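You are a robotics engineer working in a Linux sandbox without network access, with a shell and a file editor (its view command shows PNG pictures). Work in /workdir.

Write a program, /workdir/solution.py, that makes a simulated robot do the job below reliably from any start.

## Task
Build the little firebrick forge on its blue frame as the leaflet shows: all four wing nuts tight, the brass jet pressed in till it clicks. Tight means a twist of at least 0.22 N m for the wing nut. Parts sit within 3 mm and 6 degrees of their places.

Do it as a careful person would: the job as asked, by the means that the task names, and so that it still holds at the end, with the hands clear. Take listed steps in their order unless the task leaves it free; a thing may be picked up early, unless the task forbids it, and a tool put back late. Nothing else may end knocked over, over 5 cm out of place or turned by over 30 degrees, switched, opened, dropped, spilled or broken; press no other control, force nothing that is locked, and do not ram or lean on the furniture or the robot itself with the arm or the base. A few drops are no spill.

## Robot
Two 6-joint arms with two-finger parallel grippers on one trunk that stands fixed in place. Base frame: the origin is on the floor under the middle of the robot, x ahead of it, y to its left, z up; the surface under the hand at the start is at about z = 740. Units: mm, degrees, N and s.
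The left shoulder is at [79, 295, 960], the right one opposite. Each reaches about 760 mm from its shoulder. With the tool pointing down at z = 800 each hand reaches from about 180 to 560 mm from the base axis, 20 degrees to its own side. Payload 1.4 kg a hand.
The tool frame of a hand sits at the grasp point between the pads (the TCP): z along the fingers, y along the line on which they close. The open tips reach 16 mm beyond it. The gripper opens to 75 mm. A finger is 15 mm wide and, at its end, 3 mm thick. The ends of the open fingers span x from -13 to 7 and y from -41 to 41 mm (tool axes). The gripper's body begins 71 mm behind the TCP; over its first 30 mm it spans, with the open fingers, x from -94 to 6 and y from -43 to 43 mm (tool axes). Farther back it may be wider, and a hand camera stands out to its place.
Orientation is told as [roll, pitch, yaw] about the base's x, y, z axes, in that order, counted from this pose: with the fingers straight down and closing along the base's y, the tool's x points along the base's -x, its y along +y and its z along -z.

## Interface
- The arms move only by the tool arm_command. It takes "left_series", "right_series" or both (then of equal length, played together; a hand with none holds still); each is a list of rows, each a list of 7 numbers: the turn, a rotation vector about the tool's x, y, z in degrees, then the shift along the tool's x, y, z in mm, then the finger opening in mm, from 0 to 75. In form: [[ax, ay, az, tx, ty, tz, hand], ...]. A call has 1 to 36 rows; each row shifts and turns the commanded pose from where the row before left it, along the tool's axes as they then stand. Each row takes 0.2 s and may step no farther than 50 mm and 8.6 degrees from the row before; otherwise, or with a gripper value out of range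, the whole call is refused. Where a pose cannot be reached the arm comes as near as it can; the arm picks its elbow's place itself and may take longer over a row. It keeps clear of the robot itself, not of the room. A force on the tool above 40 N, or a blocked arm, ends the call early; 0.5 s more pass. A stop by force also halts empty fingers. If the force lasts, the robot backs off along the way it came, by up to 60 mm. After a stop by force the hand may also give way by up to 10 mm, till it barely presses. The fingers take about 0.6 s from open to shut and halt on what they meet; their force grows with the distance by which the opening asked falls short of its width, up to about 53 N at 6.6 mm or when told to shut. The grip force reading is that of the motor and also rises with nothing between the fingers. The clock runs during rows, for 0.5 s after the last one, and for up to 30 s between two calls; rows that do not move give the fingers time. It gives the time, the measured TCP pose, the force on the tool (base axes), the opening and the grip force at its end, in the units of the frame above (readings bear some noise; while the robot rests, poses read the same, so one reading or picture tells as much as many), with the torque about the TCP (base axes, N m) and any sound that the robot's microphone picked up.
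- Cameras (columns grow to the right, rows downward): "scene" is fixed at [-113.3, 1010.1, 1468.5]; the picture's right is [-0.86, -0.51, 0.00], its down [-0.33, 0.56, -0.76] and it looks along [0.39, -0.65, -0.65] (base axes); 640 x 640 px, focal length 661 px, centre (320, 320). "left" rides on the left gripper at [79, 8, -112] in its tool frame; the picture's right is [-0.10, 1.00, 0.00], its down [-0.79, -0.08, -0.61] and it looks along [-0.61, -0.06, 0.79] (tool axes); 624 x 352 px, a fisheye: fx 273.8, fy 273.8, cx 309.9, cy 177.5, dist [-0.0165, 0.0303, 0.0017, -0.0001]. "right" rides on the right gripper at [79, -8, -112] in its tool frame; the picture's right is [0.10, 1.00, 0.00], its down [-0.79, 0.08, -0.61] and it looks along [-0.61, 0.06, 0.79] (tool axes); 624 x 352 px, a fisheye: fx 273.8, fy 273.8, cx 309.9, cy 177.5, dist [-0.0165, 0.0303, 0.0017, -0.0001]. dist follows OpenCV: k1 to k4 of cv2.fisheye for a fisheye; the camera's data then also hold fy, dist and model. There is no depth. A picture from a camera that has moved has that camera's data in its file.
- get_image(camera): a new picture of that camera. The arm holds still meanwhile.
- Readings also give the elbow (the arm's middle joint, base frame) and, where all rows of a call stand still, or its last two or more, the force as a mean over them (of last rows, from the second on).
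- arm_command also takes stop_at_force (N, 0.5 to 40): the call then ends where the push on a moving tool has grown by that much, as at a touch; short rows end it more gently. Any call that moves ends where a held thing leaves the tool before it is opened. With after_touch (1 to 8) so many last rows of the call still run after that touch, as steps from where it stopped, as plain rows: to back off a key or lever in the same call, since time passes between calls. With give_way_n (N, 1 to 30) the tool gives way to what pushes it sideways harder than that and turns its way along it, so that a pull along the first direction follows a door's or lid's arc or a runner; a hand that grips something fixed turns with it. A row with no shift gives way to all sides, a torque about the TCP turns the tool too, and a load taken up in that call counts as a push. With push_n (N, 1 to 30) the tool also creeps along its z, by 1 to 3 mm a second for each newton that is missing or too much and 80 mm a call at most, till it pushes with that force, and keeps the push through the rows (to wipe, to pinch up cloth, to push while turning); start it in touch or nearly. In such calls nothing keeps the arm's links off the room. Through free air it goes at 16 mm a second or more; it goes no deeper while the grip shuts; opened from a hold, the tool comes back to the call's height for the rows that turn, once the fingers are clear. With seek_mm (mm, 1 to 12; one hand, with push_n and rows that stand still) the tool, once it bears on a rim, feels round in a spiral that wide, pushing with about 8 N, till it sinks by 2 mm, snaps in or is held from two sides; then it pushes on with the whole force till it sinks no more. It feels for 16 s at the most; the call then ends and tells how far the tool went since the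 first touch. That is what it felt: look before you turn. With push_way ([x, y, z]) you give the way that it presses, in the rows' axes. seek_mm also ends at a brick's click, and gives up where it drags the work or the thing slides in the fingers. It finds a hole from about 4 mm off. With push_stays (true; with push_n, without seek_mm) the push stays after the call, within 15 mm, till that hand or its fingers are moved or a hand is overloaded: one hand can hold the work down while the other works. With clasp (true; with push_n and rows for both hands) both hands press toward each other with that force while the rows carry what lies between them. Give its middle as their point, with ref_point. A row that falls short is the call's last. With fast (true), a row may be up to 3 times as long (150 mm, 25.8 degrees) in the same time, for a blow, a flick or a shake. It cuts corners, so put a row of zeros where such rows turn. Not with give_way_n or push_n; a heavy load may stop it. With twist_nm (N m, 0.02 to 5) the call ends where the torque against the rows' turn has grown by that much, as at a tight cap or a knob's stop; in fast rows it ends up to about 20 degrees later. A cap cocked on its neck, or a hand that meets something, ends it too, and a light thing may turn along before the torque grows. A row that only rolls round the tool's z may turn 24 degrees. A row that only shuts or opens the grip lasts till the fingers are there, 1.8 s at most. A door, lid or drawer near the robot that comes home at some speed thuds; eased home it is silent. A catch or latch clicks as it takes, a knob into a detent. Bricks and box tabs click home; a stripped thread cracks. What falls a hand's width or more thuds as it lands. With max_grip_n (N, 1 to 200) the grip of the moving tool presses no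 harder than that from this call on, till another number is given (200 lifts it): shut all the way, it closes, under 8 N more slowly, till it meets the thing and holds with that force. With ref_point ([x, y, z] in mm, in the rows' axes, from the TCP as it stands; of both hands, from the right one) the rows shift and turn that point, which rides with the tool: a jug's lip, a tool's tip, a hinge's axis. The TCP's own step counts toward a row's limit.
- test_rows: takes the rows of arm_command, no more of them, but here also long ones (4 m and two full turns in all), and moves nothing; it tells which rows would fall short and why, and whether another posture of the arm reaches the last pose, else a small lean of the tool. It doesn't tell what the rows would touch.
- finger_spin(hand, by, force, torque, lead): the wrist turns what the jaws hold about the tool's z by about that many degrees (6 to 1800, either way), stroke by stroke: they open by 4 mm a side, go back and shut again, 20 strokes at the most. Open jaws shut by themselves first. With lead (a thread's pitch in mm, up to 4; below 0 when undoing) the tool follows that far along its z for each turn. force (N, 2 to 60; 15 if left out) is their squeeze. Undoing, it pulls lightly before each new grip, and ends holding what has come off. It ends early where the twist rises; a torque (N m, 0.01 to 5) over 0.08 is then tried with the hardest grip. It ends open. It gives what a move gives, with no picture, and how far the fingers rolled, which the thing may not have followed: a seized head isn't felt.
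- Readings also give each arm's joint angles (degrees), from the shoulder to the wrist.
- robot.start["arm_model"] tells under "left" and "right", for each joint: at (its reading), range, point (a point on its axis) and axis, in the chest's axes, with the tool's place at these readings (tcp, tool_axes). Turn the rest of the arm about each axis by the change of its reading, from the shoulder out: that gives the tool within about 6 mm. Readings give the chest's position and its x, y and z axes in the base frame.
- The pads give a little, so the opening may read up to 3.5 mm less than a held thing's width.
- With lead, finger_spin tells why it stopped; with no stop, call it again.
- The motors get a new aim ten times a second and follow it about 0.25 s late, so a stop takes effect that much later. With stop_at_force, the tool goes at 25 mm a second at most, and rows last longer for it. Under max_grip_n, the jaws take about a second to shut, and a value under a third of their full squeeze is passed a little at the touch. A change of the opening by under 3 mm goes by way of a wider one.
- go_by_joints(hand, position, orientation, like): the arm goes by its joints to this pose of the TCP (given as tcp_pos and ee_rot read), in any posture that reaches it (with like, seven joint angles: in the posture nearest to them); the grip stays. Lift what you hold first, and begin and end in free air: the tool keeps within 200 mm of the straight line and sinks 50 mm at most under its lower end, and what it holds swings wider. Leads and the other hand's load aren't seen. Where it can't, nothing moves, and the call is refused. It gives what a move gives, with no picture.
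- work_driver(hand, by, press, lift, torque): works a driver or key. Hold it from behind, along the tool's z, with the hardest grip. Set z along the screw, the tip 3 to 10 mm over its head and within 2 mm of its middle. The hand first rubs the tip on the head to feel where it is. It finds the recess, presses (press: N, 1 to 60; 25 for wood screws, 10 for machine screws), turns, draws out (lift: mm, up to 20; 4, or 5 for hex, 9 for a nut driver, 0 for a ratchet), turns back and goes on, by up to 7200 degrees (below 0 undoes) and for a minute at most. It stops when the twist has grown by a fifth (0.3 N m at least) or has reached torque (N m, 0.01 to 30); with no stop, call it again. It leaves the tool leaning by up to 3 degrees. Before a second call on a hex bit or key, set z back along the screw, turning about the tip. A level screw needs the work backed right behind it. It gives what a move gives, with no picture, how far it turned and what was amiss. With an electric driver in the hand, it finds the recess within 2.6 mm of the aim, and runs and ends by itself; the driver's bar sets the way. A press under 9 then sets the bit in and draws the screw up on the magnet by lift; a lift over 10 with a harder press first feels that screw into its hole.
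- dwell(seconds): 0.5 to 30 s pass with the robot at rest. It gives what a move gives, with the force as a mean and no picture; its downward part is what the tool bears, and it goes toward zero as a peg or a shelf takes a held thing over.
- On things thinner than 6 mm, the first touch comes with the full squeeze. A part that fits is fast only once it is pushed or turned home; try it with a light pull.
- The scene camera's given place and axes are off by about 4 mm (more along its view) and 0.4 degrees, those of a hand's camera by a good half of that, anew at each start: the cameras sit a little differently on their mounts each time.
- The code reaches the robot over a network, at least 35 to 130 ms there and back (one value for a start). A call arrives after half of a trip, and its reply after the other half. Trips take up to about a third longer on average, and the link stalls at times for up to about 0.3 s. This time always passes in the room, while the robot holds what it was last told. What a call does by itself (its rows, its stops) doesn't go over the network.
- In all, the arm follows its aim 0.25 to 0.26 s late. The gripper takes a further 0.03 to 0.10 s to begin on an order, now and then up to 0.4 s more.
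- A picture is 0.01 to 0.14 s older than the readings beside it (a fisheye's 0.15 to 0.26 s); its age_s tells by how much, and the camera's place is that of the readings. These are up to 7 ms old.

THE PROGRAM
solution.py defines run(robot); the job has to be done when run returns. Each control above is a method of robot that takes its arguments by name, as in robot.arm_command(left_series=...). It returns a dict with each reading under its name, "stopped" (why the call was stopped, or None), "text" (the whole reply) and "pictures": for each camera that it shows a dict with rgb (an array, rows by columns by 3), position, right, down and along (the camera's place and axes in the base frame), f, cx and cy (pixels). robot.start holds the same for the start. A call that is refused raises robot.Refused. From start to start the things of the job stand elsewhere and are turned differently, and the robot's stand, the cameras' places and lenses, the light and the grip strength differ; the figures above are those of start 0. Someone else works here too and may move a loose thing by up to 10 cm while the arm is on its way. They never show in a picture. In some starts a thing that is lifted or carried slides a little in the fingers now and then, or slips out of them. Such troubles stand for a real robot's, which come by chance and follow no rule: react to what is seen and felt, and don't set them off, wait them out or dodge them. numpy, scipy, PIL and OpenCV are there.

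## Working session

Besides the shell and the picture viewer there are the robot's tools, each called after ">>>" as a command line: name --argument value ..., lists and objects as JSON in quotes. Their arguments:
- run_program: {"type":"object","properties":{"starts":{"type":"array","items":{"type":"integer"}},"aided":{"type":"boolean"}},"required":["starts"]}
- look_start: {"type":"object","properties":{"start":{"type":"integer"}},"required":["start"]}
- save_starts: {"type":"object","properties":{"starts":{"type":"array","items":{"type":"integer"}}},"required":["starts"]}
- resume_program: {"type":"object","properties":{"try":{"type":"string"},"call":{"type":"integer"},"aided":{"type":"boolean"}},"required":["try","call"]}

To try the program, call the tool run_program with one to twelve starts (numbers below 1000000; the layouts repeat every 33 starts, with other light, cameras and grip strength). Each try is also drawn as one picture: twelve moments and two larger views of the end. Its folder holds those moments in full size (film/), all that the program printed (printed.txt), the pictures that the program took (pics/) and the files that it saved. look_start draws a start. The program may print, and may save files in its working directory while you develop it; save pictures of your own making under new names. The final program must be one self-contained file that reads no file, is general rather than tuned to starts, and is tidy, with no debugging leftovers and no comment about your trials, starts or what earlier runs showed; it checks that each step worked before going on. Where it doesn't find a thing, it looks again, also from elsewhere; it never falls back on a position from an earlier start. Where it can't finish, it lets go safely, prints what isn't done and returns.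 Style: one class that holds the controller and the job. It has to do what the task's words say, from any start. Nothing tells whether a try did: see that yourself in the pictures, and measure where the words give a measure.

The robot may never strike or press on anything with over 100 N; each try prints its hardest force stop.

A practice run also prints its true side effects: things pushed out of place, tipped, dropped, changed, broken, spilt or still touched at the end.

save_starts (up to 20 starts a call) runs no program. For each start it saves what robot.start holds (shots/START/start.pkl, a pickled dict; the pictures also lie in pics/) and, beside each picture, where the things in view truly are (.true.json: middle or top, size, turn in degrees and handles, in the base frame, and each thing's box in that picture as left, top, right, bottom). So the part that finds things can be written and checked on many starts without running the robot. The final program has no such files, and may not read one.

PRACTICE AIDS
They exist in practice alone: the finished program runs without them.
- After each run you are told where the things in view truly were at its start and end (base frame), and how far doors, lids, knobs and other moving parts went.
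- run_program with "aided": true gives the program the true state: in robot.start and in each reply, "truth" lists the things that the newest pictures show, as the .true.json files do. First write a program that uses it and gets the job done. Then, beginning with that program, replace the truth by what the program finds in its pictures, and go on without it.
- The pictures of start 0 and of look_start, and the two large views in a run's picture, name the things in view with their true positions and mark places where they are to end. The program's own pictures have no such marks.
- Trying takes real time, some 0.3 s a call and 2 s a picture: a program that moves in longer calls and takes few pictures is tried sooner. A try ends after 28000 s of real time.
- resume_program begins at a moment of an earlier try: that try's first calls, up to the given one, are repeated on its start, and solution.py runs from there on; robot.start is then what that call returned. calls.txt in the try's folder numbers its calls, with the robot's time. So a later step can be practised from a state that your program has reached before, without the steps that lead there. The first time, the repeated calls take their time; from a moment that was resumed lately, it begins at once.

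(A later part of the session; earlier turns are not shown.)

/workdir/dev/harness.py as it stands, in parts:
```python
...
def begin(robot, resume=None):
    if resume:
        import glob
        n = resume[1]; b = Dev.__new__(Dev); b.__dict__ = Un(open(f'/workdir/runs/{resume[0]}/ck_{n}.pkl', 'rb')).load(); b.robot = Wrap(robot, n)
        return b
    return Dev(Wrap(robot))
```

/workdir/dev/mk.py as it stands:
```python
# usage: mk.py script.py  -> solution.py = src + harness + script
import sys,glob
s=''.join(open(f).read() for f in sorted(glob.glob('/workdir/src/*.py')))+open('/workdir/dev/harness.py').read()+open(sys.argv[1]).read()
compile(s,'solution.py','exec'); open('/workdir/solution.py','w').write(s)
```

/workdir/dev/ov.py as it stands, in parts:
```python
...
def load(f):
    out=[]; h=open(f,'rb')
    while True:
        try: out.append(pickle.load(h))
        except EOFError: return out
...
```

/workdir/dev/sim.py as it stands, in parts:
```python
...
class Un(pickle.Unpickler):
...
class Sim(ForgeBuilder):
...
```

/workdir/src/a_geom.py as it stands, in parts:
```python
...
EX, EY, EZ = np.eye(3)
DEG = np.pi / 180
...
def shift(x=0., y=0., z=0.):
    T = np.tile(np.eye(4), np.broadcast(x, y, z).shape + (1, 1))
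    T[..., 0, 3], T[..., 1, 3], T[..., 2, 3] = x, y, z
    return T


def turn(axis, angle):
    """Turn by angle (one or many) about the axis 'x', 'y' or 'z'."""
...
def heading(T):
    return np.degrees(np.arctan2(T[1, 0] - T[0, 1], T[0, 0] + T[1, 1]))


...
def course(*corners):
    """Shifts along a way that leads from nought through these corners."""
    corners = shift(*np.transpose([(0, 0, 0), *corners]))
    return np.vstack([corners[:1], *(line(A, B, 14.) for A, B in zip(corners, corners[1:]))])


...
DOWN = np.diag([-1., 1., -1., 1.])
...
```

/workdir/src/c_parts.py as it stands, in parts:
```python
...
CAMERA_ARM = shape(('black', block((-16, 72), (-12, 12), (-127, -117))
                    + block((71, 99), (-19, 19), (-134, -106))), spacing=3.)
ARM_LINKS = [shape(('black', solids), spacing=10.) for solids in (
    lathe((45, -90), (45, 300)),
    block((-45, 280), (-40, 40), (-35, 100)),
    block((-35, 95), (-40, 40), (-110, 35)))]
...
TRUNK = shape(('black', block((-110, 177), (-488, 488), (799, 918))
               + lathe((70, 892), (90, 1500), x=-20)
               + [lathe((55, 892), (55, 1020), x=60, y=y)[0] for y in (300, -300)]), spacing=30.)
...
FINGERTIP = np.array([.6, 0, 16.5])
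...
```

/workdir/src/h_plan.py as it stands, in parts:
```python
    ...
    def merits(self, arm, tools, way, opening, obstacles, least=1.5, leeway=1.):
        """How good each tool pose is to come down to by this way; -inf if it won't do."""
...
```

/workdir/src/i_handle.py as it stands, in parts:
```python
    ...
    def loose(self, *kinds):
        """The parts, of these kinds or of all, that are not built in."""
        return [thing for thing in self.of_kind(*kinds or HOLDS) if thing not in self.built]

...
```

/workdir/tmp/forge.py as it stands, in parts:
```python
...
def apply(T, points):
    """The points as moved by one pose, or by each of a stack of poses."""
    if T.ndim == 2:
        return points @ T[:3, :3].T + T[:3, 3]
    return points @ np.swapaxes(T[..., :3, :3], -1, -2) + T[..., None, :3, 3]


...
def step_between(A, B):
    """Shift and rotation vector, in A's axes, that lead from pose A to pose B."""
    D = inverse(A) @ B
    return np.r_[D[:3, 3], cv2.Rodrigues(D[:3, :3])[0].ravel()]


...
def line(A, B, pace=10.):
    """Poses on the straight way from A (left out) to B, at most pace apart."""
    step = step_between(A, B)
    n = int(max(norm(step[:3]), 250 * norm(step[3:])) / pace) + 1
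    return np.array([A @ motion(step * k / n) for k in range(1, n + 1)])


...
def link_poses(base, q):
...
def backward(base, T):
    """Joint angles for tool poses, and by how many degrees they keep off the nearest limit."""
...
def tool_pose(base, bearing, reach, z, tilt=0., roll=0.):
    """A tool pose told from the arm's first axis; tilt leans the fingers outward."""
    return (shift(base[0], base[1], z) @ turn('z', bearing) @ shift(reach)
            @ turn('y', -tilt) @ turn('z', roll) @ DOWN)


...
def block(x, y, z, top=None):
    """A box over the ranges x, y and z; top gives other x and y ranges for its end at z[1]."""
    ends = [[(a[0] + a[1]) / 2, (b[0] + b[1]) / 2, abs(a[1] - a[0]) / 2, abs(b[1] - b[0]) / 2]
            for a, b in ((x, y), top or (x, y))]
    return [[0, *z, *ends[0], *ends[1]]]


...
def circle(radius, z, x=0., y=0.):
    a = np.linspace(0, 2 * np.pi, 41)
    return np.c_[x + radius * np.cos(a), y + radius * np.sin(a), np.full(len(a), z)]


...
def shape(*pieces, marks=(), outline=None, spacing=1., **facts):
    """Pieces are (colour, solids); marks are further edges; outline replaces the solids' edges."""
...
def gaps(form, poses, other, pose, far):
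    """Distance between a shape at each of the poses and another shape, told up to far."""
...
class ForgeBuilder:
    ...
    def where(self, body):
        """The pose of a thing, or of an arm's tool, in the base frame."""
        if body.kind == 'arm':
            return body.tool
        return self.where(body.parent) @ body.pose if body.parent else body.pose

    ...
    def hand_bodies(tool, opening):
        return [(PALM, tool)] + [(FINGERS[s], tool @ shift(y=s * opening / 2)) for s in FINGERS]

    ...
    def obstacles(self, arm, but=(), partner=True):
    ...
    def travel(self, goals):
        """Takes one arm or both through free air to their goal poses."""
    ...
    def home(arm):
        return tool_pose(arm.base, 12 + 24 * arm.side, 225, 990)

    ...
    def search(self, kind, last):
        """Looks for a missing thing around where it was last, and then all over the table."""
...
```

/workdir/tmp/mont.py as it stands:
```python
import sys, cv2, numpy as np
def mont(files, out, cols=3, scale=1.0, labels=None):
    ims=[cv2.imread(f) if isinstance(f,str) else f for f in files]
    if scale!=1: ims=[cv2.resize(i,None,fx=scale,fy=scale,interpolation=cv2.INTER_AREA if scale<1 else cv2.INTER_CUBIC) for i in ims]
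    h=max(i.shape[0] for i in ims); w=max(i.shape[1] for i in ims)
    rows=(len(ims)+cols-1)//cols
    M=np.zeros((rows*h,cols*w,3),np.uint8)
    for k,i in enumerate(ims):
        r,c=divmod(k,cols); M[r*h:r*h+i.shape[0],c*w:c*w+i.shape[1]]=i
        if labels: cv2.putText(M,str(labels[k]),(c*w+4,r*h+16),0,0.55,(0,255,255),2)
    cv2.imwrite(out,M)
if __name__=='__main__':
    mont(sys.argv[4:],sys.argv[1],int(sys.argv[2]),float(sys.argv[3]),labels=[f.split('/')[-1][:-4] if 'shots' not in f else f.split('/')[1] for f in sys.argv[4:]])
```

View /workdir/tmp/m.png

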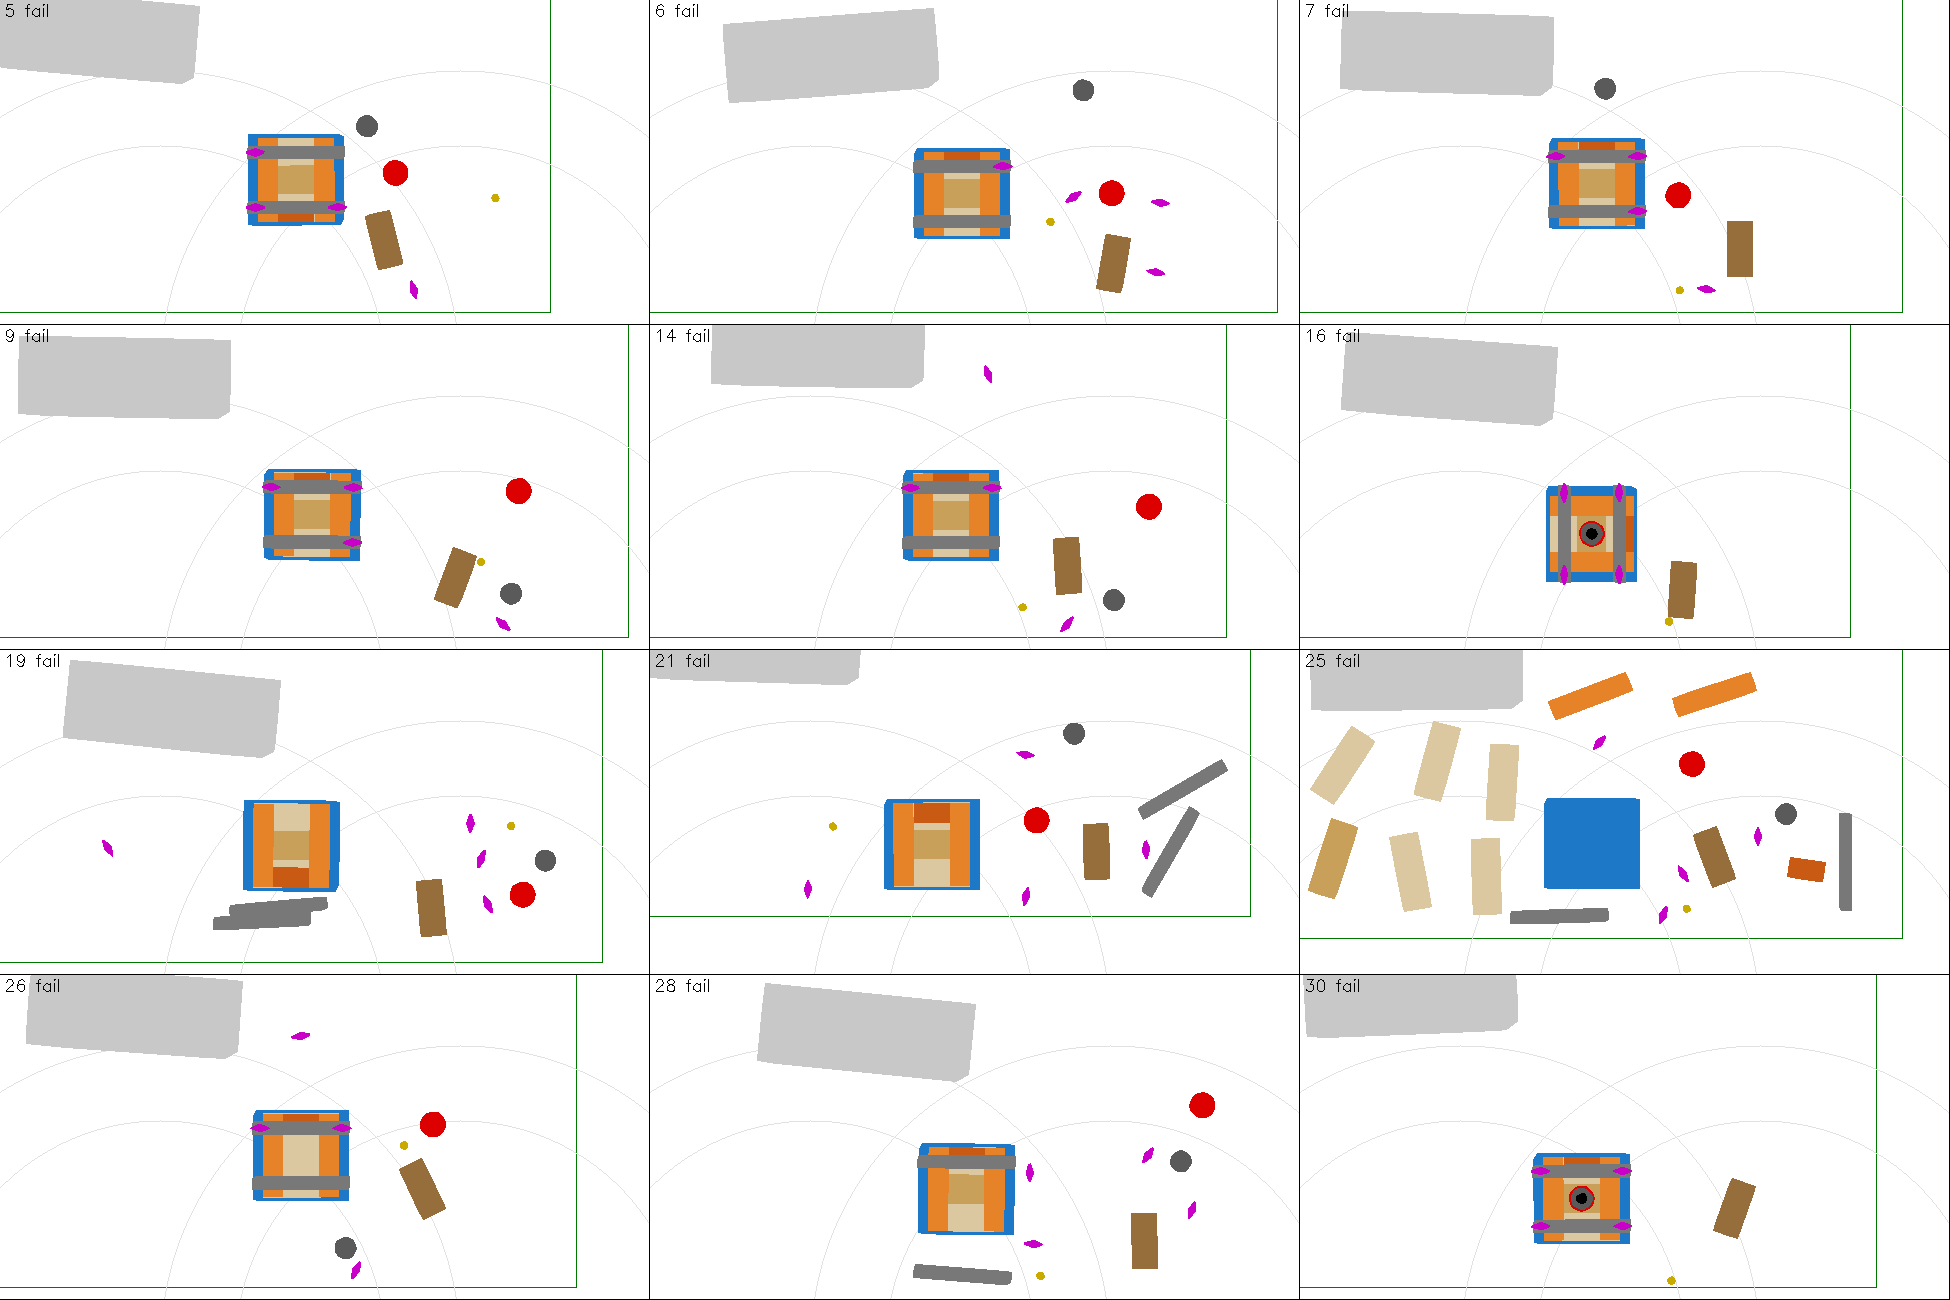

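```bash
cd /workdir && cat > tmp/t61.py <<'E'
import sys; sys.path.insert(0,'/workdir/dev')
from sim import *
for n,kind in ((5,'nut'),(7,'nut'),(9,'nut'),(14,'nut'),(26,'nut'),(16,'jet'),(30,'jet')):
    b=Sim(n); b.__dict__.update(Un(open(f'/workdir/tmp/fail_{n}.pkl','rb')).load())
    for t in b.loose(kind):
        P=b.where(t); print(n,kind,P[:2,3].round(),round(heading(P)),'front',b.table.front)
        for a in b.arms:
          for cant in (0,):
            hd,tl=np.mgrid[0:360:10,-60:81:7]
            tools=shift(*P[:3,3])@turn('z',hd.ravel())@shift(z=(2.8 if kind=='nut' else 20)+5.6*np.abs(np.sin(tl.ravel()*DEG)))@turn('y',-tl.ravel())@DOWN@shift(*-FINGERTIP)
            for op in (28,):
                m=b.merits(a,tools,course(30*EZ),op,b.obstacles(a,[t],False)).reshape(hd.shape)
                ok=m>-np.inf
                if ok.any(): print('   ',a.hand,op,' '.join('%d:%d..%d'%(h[0],tl[0][o].min(),tl[0][o].max()) for h,o in zip(hd,ok) if o.any()))
E
python tmp/t61.py; cat src/a_geom.py | sed -n '1,219p' | grep -n "JOINT_\|def \|STIFF\|FRICTION" 
```

```text
5 nut [ 221. -206.] 15 front 175.0
    left 28 230:45..52 240:52..52 250:52..52
    right 28 0:-32..-25 60:-18..-18 70:-18..-18 80:-25..-25 290:-32..-18 300:-32..-25 310:-32..-25 320:-32..-25 330:-32..-32 340:-32..-32 350:-32..-25
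7 nut [ 222. -192.] 80 front 175.0
    left 28 30:-32..-25 40:-32..-25 210:45..52 220:45..45
    right 28 0:-32..-25 10:-32..-25 20:-32..-32 290:-18..-18
9 nut [ 202. -385.] 49 front 175.0
14 nut [ 202. -213.] 141 front 175.0
    left 28 210:52..52
14 nut [703. -55.] 20 front 175.0
    right 28 20:52..52 30:52..52 40:52..52 50:52..52
26 nut [211. -92.] 152 front 175.0
    right 28 300:-32..-32 310:-32..-32 320:-32..-32
26 nut [679.  20.] 100 front 175.0
16 jet [ 208. -118.] 0 front 175.0
    right 28 320:-32..-32 330:-32..-32
30 jet [ 190. -122.] 0 front 175.0
    right 28 320:-39..-39 330:-39..-39 340:-39..-39 350:-46..-39
23:def norm(v):
27:def unit(v):
31:def wrap(angle, period=360):
35:def shift(x=0., y=0., z=0.):
41:def turn(axis, angle):
51:def inverse(T):
58:def apply(T, points):
65:def motion(step):
72:def step_between(A, B):
78:def skew(v):
82:def adjoint(T):
90:def heading(T):
94:def lean(T):
98:def line(A, B, pace=10.):
105:def course(*corners):
116:JOINT_LOW = np.array([-100., -60., 8., -81., -81., -116.])
117:JOINT_HIGH = np.array([100., 118., 175., 82., 81., 116.])
118:STIFFNESS = np.array([80., 80., 80., 40., 10., 10.]) * DEG      # N m per degree
119:FRICTION = np.array([.25, .9, .4, .3, .35, .35])                # degrees that a moving joint trails
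122:def link_poses(base, q):
134:def forward(base, q, joints=False):
145:def backward(base, T):
163:    spare = np.minimum(q - JOINT_LOW, JOINT_HIGH - q).min(-1)
167:def jacobian(base, q):
174:def joint_torques(base, q, point, force):
180:def own_weight_torques(base, q):
192:def tool_pose(base, bearing, reach, z, tilt=0., roll=0.):
198:def eased(path, pace, least=2, swing=8.2):
211:def cheapest_way(costs):
```

```bash
cd /workdir && python - <<'E'
import cv2,numpy as np
a=cv2.imread('start0/pics/000_scene.png'); 
import glob
b=cv2.imread(sorted(glob.glob('shots/9/pics/*scene*.png'))[0])
cv2.imwrite('tmp/m.png',np.hstack([cv2.resize(a,None,fx=1.3,fy=1.3),cv2.resize(b,None,fx=1.3,fy=1.3)]))
E
cat dev/x_lim.py; cat runs/042_start28/printed.txt | head -40; sed -n 110,200p src/a_geom.py
```

```text
def run(robot):
    b=begin(robot)
    def go(q):
        b.play({a:eased(np.linspace(backward(a.base,a.aim)[0],q,16),45) for a in b.arms})
    for q5,q6 in ((0,0),(0,-25),(0,-53),(0,-90),(0,53),(20,-53),(-20,-53)):
        go([5,30,40,70,q5,q6]); o=[]
        for a4 in (82,87):
            go([5,30,40,a4,q5,q6]); o+=[a.q[3] for a in b.arms]
        print(q5,q6,np.array(o))
        go([5,30,40,70,q5,q6])

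# ---------------------------------------------------------------- the arms

DOWN = np.diag([-1., 1., -1., 1.])
SHOULDER, UPPER_ARM, FOREARM, WRIST_LINK = 20., 264., (245., 60.), 74.
WRIST_TO_TCP = shift(-44., 0, -166.3) @ DOWN
JOINT_LOW = np.array([-100., -60., 8., -81., -81., -116.])
JOINT_HIGH = np.array([100., 118., 175., 82., 81., 116.])
STIFFNESS = np.array([80., 80., 80., 40., 10., 10.]) * DEG      # N m per degree
FRICTION = np.array([.25, .9, .4, .3, .35, .35])                # degrees that a moving joint trails


def link_poses(base, q):
    q = np.moveaxis(np.asarray(q, float), -1, 0)
    links = [shift(*base) @ turn('z', q[0])]
    for link in (shift(SHOULDER) @ turn('y', q[1]),
                 shift(z=UPPER_ARM) @ turn('y', q[2] - 90),
                 shift(FOREARM[0], 0, FOREARM[1]) @ turn('y', q[3] - 90),
                 shift(z=-WRIST_LINK) @ turn('x', q[4]),
                 turn('z', q[5])):
        links.append(links[-1] @ link)
    return links


def forward(base, q, joints=False):
    """Tool poses at the joint angles q; with joints, also a point on each axis and the axes."""
    links = link_poses(base, q)
    tool = links[-1] @ WRIST_TO_TCP
    if not joints:
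        return tool
    points = np.stack([T[..., :3, 3] for T in links], -2)
    axes = np.stack([T[..., :3, k] for T, k in zip(links, (2, 1, 1, 1, 0, 2))], -2)
    return tool, points, axes


def backward(base, T):
    """Joint angles for tool poses, and by how many degrees they keep off the nearest limit."""
    W = T @ inverse(WRIST_TO_TCP)
    x, y, z = np.moveaxis(W[..., :3, 3] - base, -1, 0)
    bearing = np.degrees(np.arctan2(y, x))
    M = turn('z', -bearing) @ W
    pitch = np.arctan2(M[..., 0, 2], M[..., 2, 2])
    out = np.hypot(x, y) - SHOULDER + WRIST_LINK * np.sin(pitch)
    up = z + WRIST_LINK * np.cos(pitch)
    forearm = np.hypot(*FOREARM)
    cos_bend = (out ** 2 + up ** 2 - UPPER_ARM ** 2 - forearm ** 2) / (2 * UPPER_ARM * forearm)
    bend = np.arccos(np.clip(cos_bend, -1, 1))
    inner = np.arctan2(forearm * np.sin(bend), UPPER_ARM + forearm * np.cos(bend))
    shoulder = np.degrees(np.arctan2(out, up) - inner)
    elbow = np.degrees(bend + np.arctan2(FOREARM[1], FOREARM[0]))
    q = np.stack([bearing, shoulder, elbow, np.degrees(pitch) + 180 - shoulder - elbow,
                  -np.degrees(np.arcsin(np.clip(M[..., 1, 2], -1, 1))),
                  np.degrees(np.arctan2(M[..., 1, 0], M[..., 1, 1]))], -1)
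    spare = np.minimum(q - JOINT_LOW, JOINT_HIGH - q).min(-1)
    return q, np.minimum(spare, (np.degrees(bend) - 12) / 2)


def jacobian(base, q):
    """Motion of the tool, in its own axes, for one degree at each joint."""
    T, points, axes = forward(base, q, joints=True)
    R = T[:3, :3]
    return np.vstack([(np.cross(axes, T[:3, 3] - points) @ R).T, (axes @ R).T]) * DEG


def joint_torques(base, q, point, force):
    """Torques in N m that a force at a point puts on the joints."""
    _, points, axes = forward(base, q, joints=True)
    return (np.cross(point - points, force) * axes).sum(1) / 1000


def own_weight_torques(base, q):
    T, points, axes = forward(base, q, joints=True)
    masses = ((1.3, points[1:3].mean(0)), (1., points[2:4].mean(0)),
              (.45, points[4] + 40 * axes[4]), (.4, points[5] + 35 * T[:3, 2]),
              (.6, points[5] + 75 * T[:3, 2]))
    torques = np.zeros(6)
    for n, (mass, centre) in enumerate(masses, 2):
        arm = centre - points[:n]
        torques[:n] += mass * 9.81e-3 * (arm[:, 0] * axes[:n, 1] - arm[:, 1] * axes[:n, 0])
    return torques


def tool_pose(base, bearing, reach, z, tilt=0., roll=0.):
    """A tool pose told from the arm's first axis; tilt leans the fingers outward."""
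    return (shift(base[0], base[1], z) @ turn('z', bearing) @ shift(reach)
            @ turn('y', -tilt) @ turn('z', roll) @ DOWN)


def eased(path, pace, least=2, swing=8.2):
    """Joint angles for each row on a way through the path, with a soft start and end."""
    poses = forward((0, 0, 0), path)
```

View /workdir/tmp/m.png

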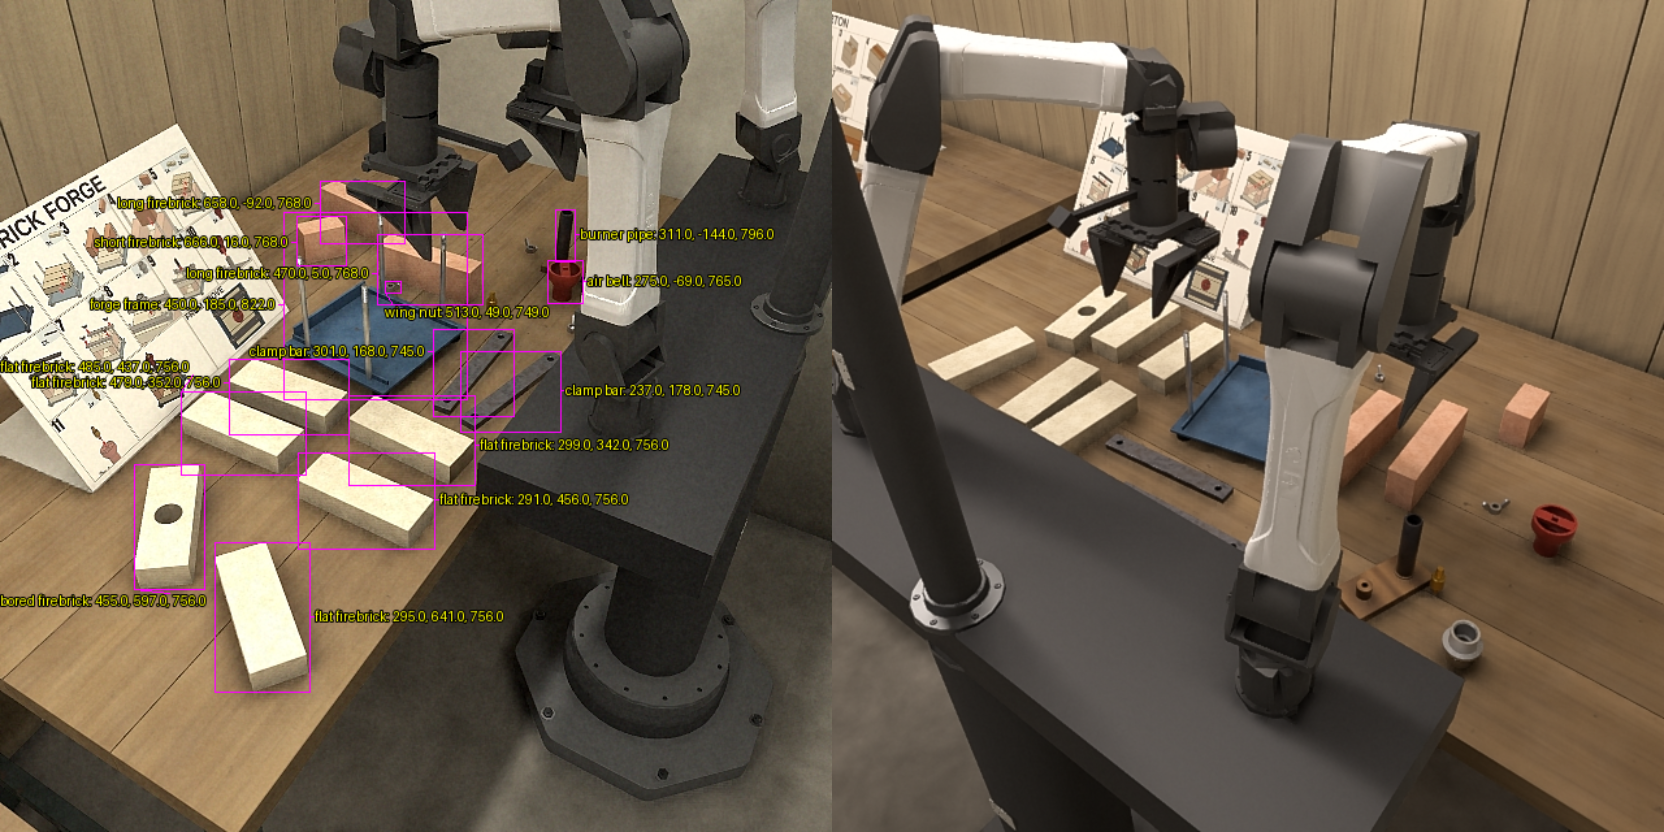

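```bash
cd /workdir && ls runs/042_start28 runs/041_start28; head -c 2500 runs/042_start28/log.txt; head -c 1500 runs/041_start28/printed.txt; tail -25 runs/042_start28/solution.py 2>/dev/null; cat dev/x_a.py
```

```text
runs/041_start28:
calls.txt
film
film.png
log.txt
pics
printed.txt
solution.py

runs/042_start28:
calls.txt
film
film.png
lim.pkl
log.txt
moves.pkl
pics
printed.txt
solution.py
truth.pkl
[0.0, 0.1, 960.0] [array([ 60., 300., 960.]), array([  60., -300.,  960.])]
left hand would fall short: row 1 (row 1: the arm would meet the robot's body; short by 10.0 mm and 4.0 degrees; no clear posture reaches the last pose from here; it does with the tool turned by [1.0, 14.0, -4.0] degrees about the base axes)
left hand would fall short: row 1 (row 1: the arm would meet the robot's body; short by 82.0 mm and 33.0 degrees; no clear posture reaches the last pose from here)
left -5 3.2 0 [(225, '10.0'), (215, '47.0'), (210, '52.0'), (205, '58.0'), (200, '64.0'), (195, '68.0'), (190, '72.0'), (180, '82.0')]
left -5 3.2 7 [(225, None), (215, '9.0'), (210, '36.0'), (205, '45.0'), (200, '53.0'), (195, '58.0'), (190, '65.0'), (180, '76.0')]
left -5 3.2 14 [(225, None), (215, None), (210, None), (205, '12.0'), (200, '36.0'), (195, '46.0'), (190, '53.0'), (180, '67.0')]
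left -5 35 0 [(225, '5.0'), (215, '26.0'), (210, '32.0'), (205, '37.0'), (200, '43.0'), (195, '49.0'), (190, '53.0'), (180, '63.0')]
left -5 35 7 [(225, None), (215, '7.0'), (210, '17.0'), (205, '26.0'), (200, '34.0'), (195, '40.0'), (190, '47.0'), (180, '58.0')]
left -5 35 14 [(225, None), (215, None), (210, None), (205, '6.0'), (200, '20.0'), (195, '29.0'), (190, '38.0'), (180, '53.0')]
right hand would fall short: row 1 (row 1: the arm would meet the other arm; short by 130.0 mm and 30.0 degrees; no clear posture reaches the last pose from here; it does with the tool turned by [23.0, 18.0, 6.0] degrees about th    def sight_all(s, view, *a, **k):
        r = ForgeBuilder.sight_all(s, view, *a, **k)
        s.place_view(view)
        with open('seen.pkl', 'ab') as f:
            pickle.dump((view.n, view.arm.hand, view.camera, view.arm.tool, view.arm.opening, [(t.kind, s.where(t)) for t in s.things], view.arm.q, view.arm.lag, view.arm.errors), f)
        return r
def begin(robot, resume=None):
    if resume:
        import glob
        n = resume[1]; b = Dev.__new__(Dev); b.__dict__ = Un(open(f'/workdir/runs/{resume[0]}/ck_{n}.pkl', 'rb')).load(); b.robot = Wrap(robot, n)
        return b
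    return Dev(Wrap(robot))
def run(robot):
    b=begin(robot); arm=b.arms[0]
    b.travel({b.arms[1]:b.home(b.arms[1])})
    b.travel({arm:tool_pose(arm.base,-10,380,900,10)})
    rng=np.random.default_rng(1); out=[]
    while len(out)<330:
        y=rng.uniform(-20,560); z=rng.choice([745,760,775,800,830,860,900]); yaw=np.degrees(np.arctan2(y-300,170))+rng.uniform(-100,100); tilt=rng.uniform(-25,55); op=rng.choice([20,40,70])
        T=shift(np.array([330,250,200,150]),y,z)@turn('z',yaw)@turn('y',-tilt)@DOWN@shift(*-FINGERTIP)
        if backward(arm.base,T)[1][:3].min()<3: continue
        st=[step_between(arm.aim,T[0]),step_between(T[0],T[3])]
        r=robot.test_rows(left_series=[np.r_[s[3:]/DEG,s[:3],op].tolist() for s in st])
        out.append((y,z,yaw,tilt,op,T[3],r['text']))
    pickle.dump(out,open('lim.pkl','wb'))
def run(robot):
    b=begin(robot,('039_start45',880))
    last={}
    def show(tag=''):
        T=b.robot.truth
        things=T['things'] if isinstance(T,dict) and 'things' in T else T
        if isinstance(things,dict): things=[t for v in things.values() for t in (v['things'] if isinstance(v,dict) else v)]
        for i,t in enumerate(things):
            key=(i,t['name']); v=(t.get('centre') or t.get('top'),t.get('yaw'),t.get('tilt'),t.get('foot_top_z'))
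            if last.get(key)!=v: b.trace('   TRUE',t['name'],v)
            last[key]=v
    r=b.robot.get_image(camera='scene'); print(str(r.get('truth'))[:300]); show()
    old=b.grip
    cnt=[0]
    def grip(arm,o,**k):
        old(arm,o,**k)
        b.robot.get_image(camera='scene'); show()
        cnt[0]+=1
        if cnt[0]>16: raise SystemError('enough')
    b.grip=grip
    try:
        place=b.places[12]
        nut=next(p for p in b.built if b.built[p] is place)
        b.screw_down(nut)
    except Exception as e:
        traceback.print_exc(file=b.robot.log); b.robot.log.flush(); print('CRASH',repr(e))
```

```bash
cd /workdir && cat > tmp/t62.py <<'E'
import sys; sys.path.insert(0,'/workdir/dev')
from sim import *
import re
out=pickle.load(open('runs/042_start28/lim.pkl','rb'))
b=Sim(28); a=b.arms[0]
rows=[]
for y,z,yaw,tilt,op,T,txt in out:
    m=re.search(r"row 2: the arm would meet the robot's body; short by ([\d.]+) mm",txt)
    if not m or 'row 1:' in txt: continue
    P=shift(float(m.group(1)))@T
    links=link_poses(a.base,backward(a.base,P)[0])[1:4]
    bodies=b.hand_bodies(P,op)+[(CAMERA_ARM,P)]+list(zip(ARM_LINKS[1:],links[1:]))
    g=np.array([gaps(f,Q[None],TRUNK,np.eye(4),90.)[0] for f,Q in bodies])
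    rows.append((g.argmin(),g.min(),y,z,yaw,tilt,op,apply(P,FINGERTIP)[0]))
rows=np.array(rows)
for k,n in enumerate(['palm','f+','f-','cam','fore','wrist']):
    r=rows[rows[:,0]==k]
    if len(r): print(n,len(r),np.percentile(r[:,1],[0,10,25,50,75,90,100]))
r=rows[np.argsort(rows[:,7])][:25]; np.set_printoptions(precision=0); print(r)
print(collections.Counter(re.sub(r'[-\d.]+','N',o[-1])[:110] for o in out).most_common(6))
E
python tmp/t62.py
```

```text
palm 48 [-39.3  -19.97 -11.22  -0.28   3.34   5.65   6.37]
f+ 47 [-36.98 -27.42 -19.47 -11.14  -7.28  -1.88   5.48]
f- 75 [-54.58 -26.26 -20.34 -13.35  -9.6   -1.66   4.82]
cam 82 [-59.44 -50.38 -41.54 -24.33 -12.16  -6.06  10.72]
wrist 5 [-29.28 -25.53 -19.89 -13.79 -12.48  -2.52   4.13]
[[  1. -21. 206. 900.  -4.  30.  70. 157.]
 [  2. -55. 229. 860. -91.   6.  70. 158.]
 [  1. -15. 445. 775.   8. -16.  20. 160.]
 [  1. -20. 366. 900.  73.  21.  20. 160.]
 [  2. -33. 466. 830.  21.  20.  20. 165.]
 [  1. -37. 416. 860.   7.  43.  20. 167.]
 [  1. -16. 198. 860.   7. -11.  20. 168.]
 [  2. -19. 371. 900. -67.   6.  70. 168.]
 [  3. -34.  65. 745.  17. -19.  20. 170.]
 [  1. -16.  62. 860.   9. -10.  40. 170.]
 [  3. -18. 452. 775.  -4.  -2.  40. 172.]
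 [  1. -18. 237. 900.  61.  -1.  40. 173.]
 [  2.  -7. 192. 800.  -4. -21.  20. 174.]
 [  1. -19. 346. 900. 102. -12.  70. 175.]
 [  3. -57.  97. 745.   2.   4.  70. 178.]
 [  3. -25. 360. 760.  16. -10.  20. 178.]
 [  0. -39. 510. 760.  93.  45.  70. 179.]
 [  2.  -9. 300. 900. -82. -19.  20. 180.]
 [  2. -17. 408. 830.  -8.   6.  40. 180.]
 [  2. -10. 435. 830. -12. -14.  70. 180.]
 [  1.  -9. 252. 775.  24. -20.  70. 181.]
 [  2. -17.  -2. 830. -16.  -1.  70. 182.]
 [  1. -10.  68. 860.  19.   1.  20. 182.]
 [  2. -23. 352. 830.  -7.  15.  40. 183.]
 [  2. -26. 413. 860. -20.  20.  70. 184.]]
[("left hand would fall short: row N (row N: the arm would meet the robot's body; short by N mm and N degrees; no", 255), ('every row is in reach', 69), ('left hand would fall short: row N (row N: joint N at its end (N is at the shoulder); short by N mm and N degre', 2), ("left hand would fall short: row N, N (row N: the arm would meet the robot's body; short by N mm and N degrees;", 2), ("left hand would fall short: row N (row N: the arm would meet the robot's body; short by N mm and N degrees; an", 2)]
```

```bash
cd /workdir && cat > dev/x_a.py <<'E'
def run(robot):
    b=begin(robot); arm=b.arms[0]
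    b.travel({b.arms[1]:b.home(b.arms[1])})
    b.travel({arm:tool_pose(arm.base,-10,380,900,10)})
    rng=np.random.default_rng(1); out=[]
    while len(out)<300:
        y=rng.uniform(-20,420); z=rng.choice([745,760]); yaw=np.degrees(np.arctan2(y-300,170))+rng.uniform(-110,110); tilt=rng.uniform(-40,40); cant=rng.choice([0,rng.uniform(-25,25)]); op=rng.choice([0,28,44])
        T=shift(np.array([290,240,200,185]),y,z)@turn('z',yaw)@turn('x',cant)@turn('y',-tilt)@DOWN@shift(*-FINGERTIP)
        if backward(arm.base,T)[1][1:].min()<3 or backward(arm.base,T)[1].min()<-3: continue
        st=[step_between(arm.aim,T[0])]+[step_between(T[0],T[3])/35]*35
        r=robot.test_rows(left_series=[np.r_[s[3:]/DEG,s[:3],op].tolist() for s in st])
        out.append((y,z,yaw,tilt,cant,op,T[0],r['text']))
    pickle.dump(out,open('lim.pkl','wb'))
E
python dev/mk.py dev/x_a.py
```

```text
(no output)
```

>>> run_program --starts '[28]' --aided true

```text
start 28: the program ran to its end; ended at 47 s after 302 calls; force stops 0; side effects: none; picture: runs/046_start28/film.png
truly, at the start (base frame, mm): forge frame middle [374.0, -13.0, 822.0], turned -91.0 degrees; flat firebrick middle [257.0, 154.0, 756.0], turned -2.0 degrees; flat firebrick middle [435.0, 129.0, 756.0], turned -2.0 degrees; flat firebrick middle [235.0, 277.0, 756.0], turned -10.0 degrees; flat firebrick middle [464.0, 263.0, 756.0], turned -3.0 degrees; flat firebrick middle [244.0, 390.0, 756.0], turned -173.0 degrees; bored firebrick middle [420.0, 414.0, 756.0], turned -27.0 degrees; long firebrick middle [567.0, -138.0, 768.0], turned -51.0 degrees; clamp bar middle [254.0, -209.0, 745.0], turned 0.0 degrees; long firebrick middle [587.0, -341.0, 768.0], turned -15.0 degrees; clamp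 bar middle [205.0, -5.0, 745.0], turned -95.0 degrees; short firebrick middle [403.0, -262.0, 768.0], turned 98.0 degrees; burner nozzle middle [429.0, -440.0, 763.0], turned 167.0 degrees; burner pipe middle [300.0, -367.0, 796.0], turned -90.0 degrees; air bell middle [541.0, -483.0, 765.0], turned 177.0 degrees; wing nut middle [265.0, -145.0, 749.0], turned 85.0 degrees
truly, at the end (base frame, mm): forge frame middle [374.0, -13.0, 822.0], turned -91.0 degrees; flat firebrick middle [257.0, 154.0, 756.0], turned -2.0 degrees; flat firebrick middle [435.0, 129.0, 756.0], turned -2.0 degrees; flat firebrick middle [235.0, 277.0, 756.0], turned -10.0 degrees; flat firebrick middle [464.0, 263.0, 756.0], turned -3.0 degrees; flat firebrick middle [244.0, 390.0, 756.0], turned -173.0 degrees; bored firebrick middle [420.0, 414.0, 756.0], turned -27.0 degrees; long firebrick middle [567.0, -138.0, 768.0], turned -51.0 degrees; clamp bar middle [254.0, -209.0, 745.0], turned 0.0 degrees; long firebrick middle [587.0, -341.0, 768.0], turned -15.0 degrees; clamp bar middle [205.0, -5.0, 745.0], turned -95.0 degrees; short firebrick middle [403.0, -262.0, 768.0], turned 98.0 degrees; burner nozzle middle [429.0, -440.0, 763.0], turned 167.0 degrees; burner pipe middle [300.0, -367.0, 796.0], turned -90.0 degrees; air bell middle [541.0, -483.0, 765.0], turned 177.0 degrees; wing nut middle [265.0, -145.0, 749.0], turned 85.0 degrees
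```

```bash
cd /workdir && cat > tmp/t62.py <<'E'
import sys; sys.path.insert(0,'/workdir/dev')
from sim import *
import re
out=pickle.load(open('runs/046_start28/lim.pkl','rb'))
b=Sim(28); a=b.arms[0]
rows=[]
print(out[0][-1][:400]);print(out[1][-1][:400])
for y,z,yaw,tilt,cant,op,T,txt in out:
    m=re.search(r"\(row (\d+): the arm would meet the robot's body; short by ([\d.]+) mm and ([\d.]+)",txt)
    if not m: 
        if 'every' not in txt: continue
        k=36.5
    else: k=int(m.group(1))
    if k<3: continue
    P=shift(-3*(k-2))@T
    links=link_poses(a.base,backward(a.base,P)[0])[1:4]
    bodies=b.hand_bodies(P,op)+[(CAMERA_ARM,P)]+list(zip(ARM_LINKS[1:],links[1:]))
    g=np.array([gaps(f,Q[None],TRUNK,shift(-60),150.)[0]-60 for f,Q in bodies])
    rows.append((g.argmin(),g.min(),y,z,yaw,tilt,cant,op,apply(P,FINGERTIP)[0],k,*g))
rows=np.array(rows)
np.set_printoptions(precision=0)
for k,n in enumerate(['palm','f+','f-','cam','fore','wrist']):
    r=rows[(rows[:,0]==k)&(rows[:,9]<36.2)]
    if len(r): print(n,len(r),np.percentile(r[:,1],[0,10,25,50,75,90,100]))
r=rows[rows[:,9]<36.2]
r=r[np.argsort(r[:,1])];  print(r[:14]);print(r[-14:])
E
python tmp/t62.py
```

```text
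left hand would fall short: row 29, 30, 31, 32, 33, 34, 35, 36 (row 29: the arm would meet the robot's body; short by 5.0 mm and 0.0 degrees; no clear posture reaches the last pose from here)
left hand would fall short: row 11, 12, 13, 14, 15, 16, 17, 18, 19, 20, 21, 22, 23, 24, 25, 26, 27, 28, 29, 30, 31, 32, 33, 34, 35, 36 (row 11: the arm would meet the robot's body; short by 4.0 mm and 0.0 degrees; no clear posture reaches the last pose from here; it does with the tool turned by [1.0, 14.0, -6.0] degrees about the base axes)
palm 34 [-9. -5. -0.  2.  4.  7.  9.]
f+ 7 [-16. -11.  -6.  -2.  -2.  -1.  -1.]
f- 22 [-17. -14.  -6.  -4.  -0.   2.   7.]
cam 100 [-112.  -68.  -47.  -28.  -18.  -11.    2.]
fore 58 [-71. -41. -26. -21. -11.  -2.   3.]
wrist 3 [-40. -36. -28. -16. -16. -15. -15.]
[[   3. -112.   13.  760.   -5.   12.    0.    0.  188.   36.  -24.  -12.  -15. -112.  -18.  -18.]
 [   3.  -87.  400.  760.    1.    1.   14.   28.  191.   35.    0.    4.    5.  -87.  -21.   11.]
 [   3.  -85.  326.  745.  -22.    3.    0.   44.  197.   33.  -13.   18.   -9.  -85.  -22.   15.]
 [   3.  -84.  348.  760.   -9.    5.    0.   28.  203.   31.   -1.   15.    6.  -84.  -13.   13.]
 [   3.  -80.  375.  760.  -13.   -3.   25.   28.  203.   31.    1.   18.    7.  -80.  -19.   29.]
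 [   3.  -77.  303.  760.   -2.   -2.    0.    0.  194.   34.    7.   12.   11.  -77.    3.   32.]
 [   3.  -76.  263.  745.  -34.   -4.   21.   28.  212.   28.  -12.   27.   -4.  -76.  -23.    9.]
 [   3.  -75.  238.  760.   32.  -13.  -25.    0.  197.   33.  -14.   -1.   13.  -75.  -23.    8.]
 [   3.  -73.  323.  760.   13.    3.    0.   28.  209.   29.    6.   12.   25.  -73.   -2.   27.]
 [   4.  -71.  352.  760.  113.  -38.  -19.   28.  260.   12.  -51.    6.   50.    2.  -71.  -62.]
 [   4.  -71.  417.  745.  135.  -33.   -9.   44.  260.   12.  -59.  -13.   26.   -3.  -71.  -69.]
 [   3.  -70.  167.  745.  -30.   -5.    5.   28.  197.   33.   -9.   24.   -4.  -70.    0.   12.]
 [   3.  -68.  -11.  760.   38.   11.   -1.   28.  218.   26.  -11.   -2.   33.  -68.    9.   10.]
 [   3.  -66.  320.  760.  -38.   -2.   12.    0.  212.   28.  -11.   24.    6.  -66.  -19.   29.]]
[[   0.    4.  132.  745. -109.    1.   -9.   28.  239.   19.    4.   59.    5.   67.    5.   24.]
 [   0.    4.   38.  745.  -82.  -13.    0.   28.  224.   24.    4.   64.    9.   19.    6.   20.]
 [   0.    4.   83.  760.  -79.   16.  -22.    0.  200.   32.    4.   30.   19.   15.   16.   39.]
 [   0.    4.  320.  760.  -64.  -37.    0.   28.  203.   31.    4.   43.    7.    7.   36.   54.]
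 [   2.    5.  188.  760.  -63.  -22.  -19.   28.  191.   35.    9.   34.    5.   23.   42.   50.]
 [   0.    5.  222.  745.  -78.   15.  -19.   28.  206.   30.    5.   53.    8.   15.   19.   58.]
 [   0.    5.  265.  745.  -63.  -25.   -7.    0.  203.   31.    5.   36.   20.    8.   38.   54.]
 [   0.    6.  197.  745.  -91.   -4.  -16.   28.  206.   30.    6.   55.    7.   49.   19.   28.]
 [   0.    6.  370.  745.   59.  -28.   13.   28.  191.   35.    6.    7.   39.   19.   37.   46.]
 [   2.    7.  120.  745. -109.   33.  -23.   28.  191.   35.    8.   40.    7.   63.   38.   54.]
 [   0.    7.  219.  745. -109.   37.    0.   28.  233.   21.    7.   62.    8.   67.   12.   40.]
 [   0.    8.  -18.  745. -125.   21.  -17.    0.  224.   24.    8.   37.   14.   89.   38.   67.]
 [   0.    8.  129.  745. -112.   38.   -7.    0.  218.   26.    8.   45.   19.   70.   14.   50.]
 [   0.    9.  181.  745.   62.  -28.   19.    0.  188.   36.    9.   19.   26.   33.   55.   69.]]
```

```bash
cd /workdir && python - <<'E'
s=open('tmp/t62.py').read()
s=s.replace("gaps(f,Q[None],TRUNK,shift(-60),150.)[0]-60","gaps(f,Q[None],BEAM,np.eye(4),150.)[0]+99*(f is CAMERA_ARM)").replace("rows=[]\n","rows=[]\nBEAM=shape(('black', block((-110, 157), (-468, 468), (819, 898))),spacing=30.)\n",1).replace("print(out[0][-1][:400]);print(out[1][-1][:400])\n","")
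open('tmp/t62.py','w').write(s)
E
python tmp/t62.py
```

```text
palm 136 [-7. 10. 16. 21. 24. 28. 84.]
f+ 18 [10. 12. 14. 17. 19. 19. 19.]
f- 33 [ 3. 12. 14. 17. 20. 21. 27.]
fore 18 [ 8. 17. 39. 55. 65. 74. 86.]
wrist 19 [-17. -12.  -6.   5.  12.  14.  24.]
[[   5.  -17.  111.  745.  -99.  -21.   24.    0.  257.   13.  -10.   68.   45.  118.   -3.  -17.]
 [   5.  -13.   82.  760. -119.  -15.   24.   44.  281.    5.    1.   71.   31.  146.   22.  -13.]
 [   5.  -12.  352.  760.  113.  -38.  -19.   28.  260.   12.  -12.   32.   76.  121.    9.  -12.]
 [   5.  -11.  149.  745. -146.  -29.    0.   28.  287.    3.   -7.   63.   45.  160.    8.  -11.]
 [   5.  -10.   -7.  745. -115.  -36.    0.   28.  251.   15.   -1.   82.   37.  145.   -4.  -10.]
 [   0.   -7.  417.  745.  135.  -33.   -9.   44.  260.   12.   -7.   33.   67.  116.    8.   -1.]
 [   0.   -4.   13.  760.   -5.   12.    0.    0.  188.   36.   -4.    8.    5.   61.   44.   14.]
 [   5.   -3.   25.  760. -121.  -35.    0.   28.  269.    9.    4.   78.   39.  157.   16.   -3.]
 [   0.   -3.  406.  760.   42.   -3.   -2.   44.  191.   35.   -3.   -2.   46.   86.   55.   21.]
 [   0.    0.  418.  760.   66.   -9.    0.    0.  197.   33.    0.   18.   43.   97.   53.   20.]
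 [   5.    1.  322.  745.   99.  -37.    1.   44.  236.   20.   24.   27.   97.  153.    7.    1.]
 [   2.    3.   -4.  760. -161.   29.    0.   44.  221.   25.    9.   28.    3.  211.   81.   77.]
 [   5.    4.   71.  760.  -90.  -16.   16.   28.  245.   17.   17.   82.   28.  127.   15.    4.]
 [   5.    4.  389.  760.  -53.   23.    9.   44.  242.   18.    9.   74.   16.   96.   52.    4.]]
[[  4.  54. 306. 745.  35.   9.   0.  28. 260.  12.  56.  65.  98.  97.  54.  84.]
 [  4.  54.   5. 760.  30.   9. -15.  28. 275.   7.  61.  71.  99.  89.  54.  82.]
 [  0.  55. 353. 745.  34.  10.  18.  44. 242.  18.  55.  56.  95. 100.  64.  92.]
 [  4.  55. 329. 745. -30.  19.  -7.   0. 281.   5.  69. 102.  87. 101.  55.  83.]
 [  4.  60.  39. 745.  10.   8. -14.  44. 287.   3.  93. 100. 112. 107.  60.  98.]
 [  4.  61.  21. 745. -30.   9. -23.  44. 245.  17.  62.  98.  64.  98.  61.  92.]
 [  0.  63.  81. 760.  32.  16.   0.  28. 275.   7.  63.  72. 103.  95.  71.  85.]
 [  4.  63. 274. 745.  26.  14.   9.  28. 278.   6.  77.  85. 111. 106.  63. 111.]
 [  4.  65. 362. 745. -16.  12.   0.  44. 284.   4.  85. 112.  91. 101.  65.  97.]
 [  4.  67. 326. 760.  18.  11.  16.  28. 260.  12.  69.  76.  94.  93.  67.  99.]
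 [  4.  70. 374. 745.   6.   7.   0.  44. 269.   9.  84.  89.  98.  97.  70.  94.]
 [  4.  83. 350. 745.   6.   8. -20.   0. 287.   3.  97. 106. 109. 107.  83.  95.]
 [  0.  84.  19. 760.   9.  14.  14.   0. 278.   6.  84.  94.  99.  97.  98.  93.]
 [  4.  86. 344. 745.  -5.   4. -24.  44. 263.  11.  88.  99.  92. 101.  86.  93.]]
```

```bash
cd /workdir && cat >> tmp/t62.py <<'E'
im=np.full((640,800,3),255,np.uint8); X=lambda x,z:(int((x-60)*4),int((980-z)*4))
cv2.rectangle(im,X(0,898),X(157,819),(0,0,0))
for r in rows:
    k,g,y,z,yaw,tilt,cant,op,x,kk=r[:10]; P=shift(x+4,y,z)@turn('z',yaw)@turn('x',cant)@turn('y',-tilt)@DOWN@shift(*-FINGERTIP)
    c=apply(P,np.array([85.,8,-120])); oth=np.delete(r[10:],3).min()
    cv2.circle(im,X(c[0],c[2]),4,(0,0,255) if oth>30 and kk<36.2 else (0,160,0),-1)
cv2.imwrite('tmp/m.png',im)
E
python tmp/t62.py >/dev/null
```

```text
(no output)
```

View /workdir/tmp/m.png

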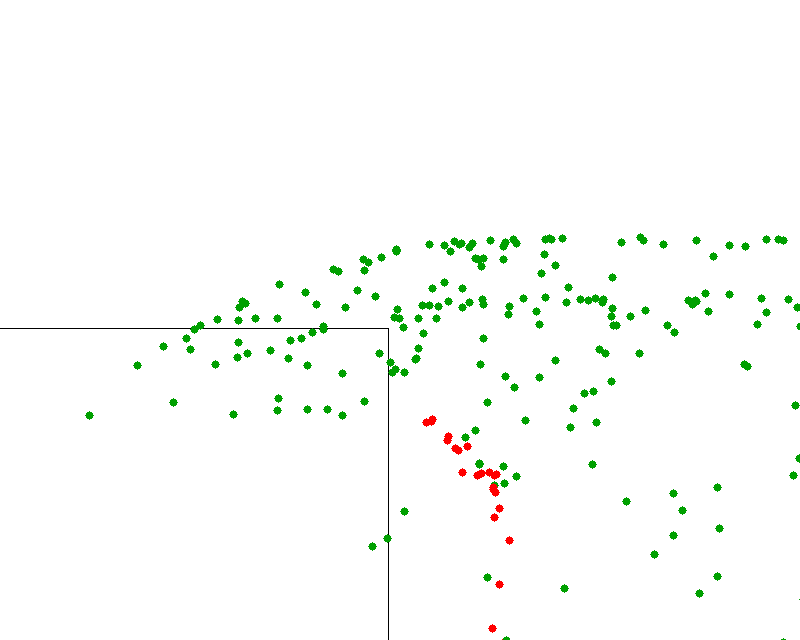

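```bash
cd /workdir && cat > tmp/t63.py <<'E'
import sys; sys.path.insert(0,'/workdir/dev')
from lib import *
ims=[]
for n in (0,9,28):
    st=pickle.load(open(f'shots/{n}/start.pkl','rb')); p=st['pictures']['scene']; im=p['rgb'][:,:,::-1].copy()
    im=np.clip(im*1.6,0,255).astype(np.uint8)
    def P(X):
        d=np.array(X,float)-p['position']; z=d@p['along']; return (int(p['cx']+p['f']*(d@p['right'])/z),int(p['cy']+p['f']*(d@p['down'])/z))
    for (x,zt,c) in ((157,893,(0,255,0)),(165,856,(0,0,255))):
        cv2.line(im,P((x,468,zt)),P((x,-468,zt)),c); cv2.line(im,P((x,468,zt)),P((-90,468,zt)),c);cv2.line(im,P((x,-468,zt)),P((-90,-468,zt)),c)
        for y in (300,-300): cv2.circle(im,P((60,y,zt)),2,c,-1)
    ims.append(im); print(st['chest position'])
cv2.imwrite('tmp/m.png',np.hstack(ims))
E
python tmp/t63.py
```

```text
[0.0, -0.1, 959.9]
[-0.0, 0.1, 960.0]
[0.0, 0.1, 960.0]
```

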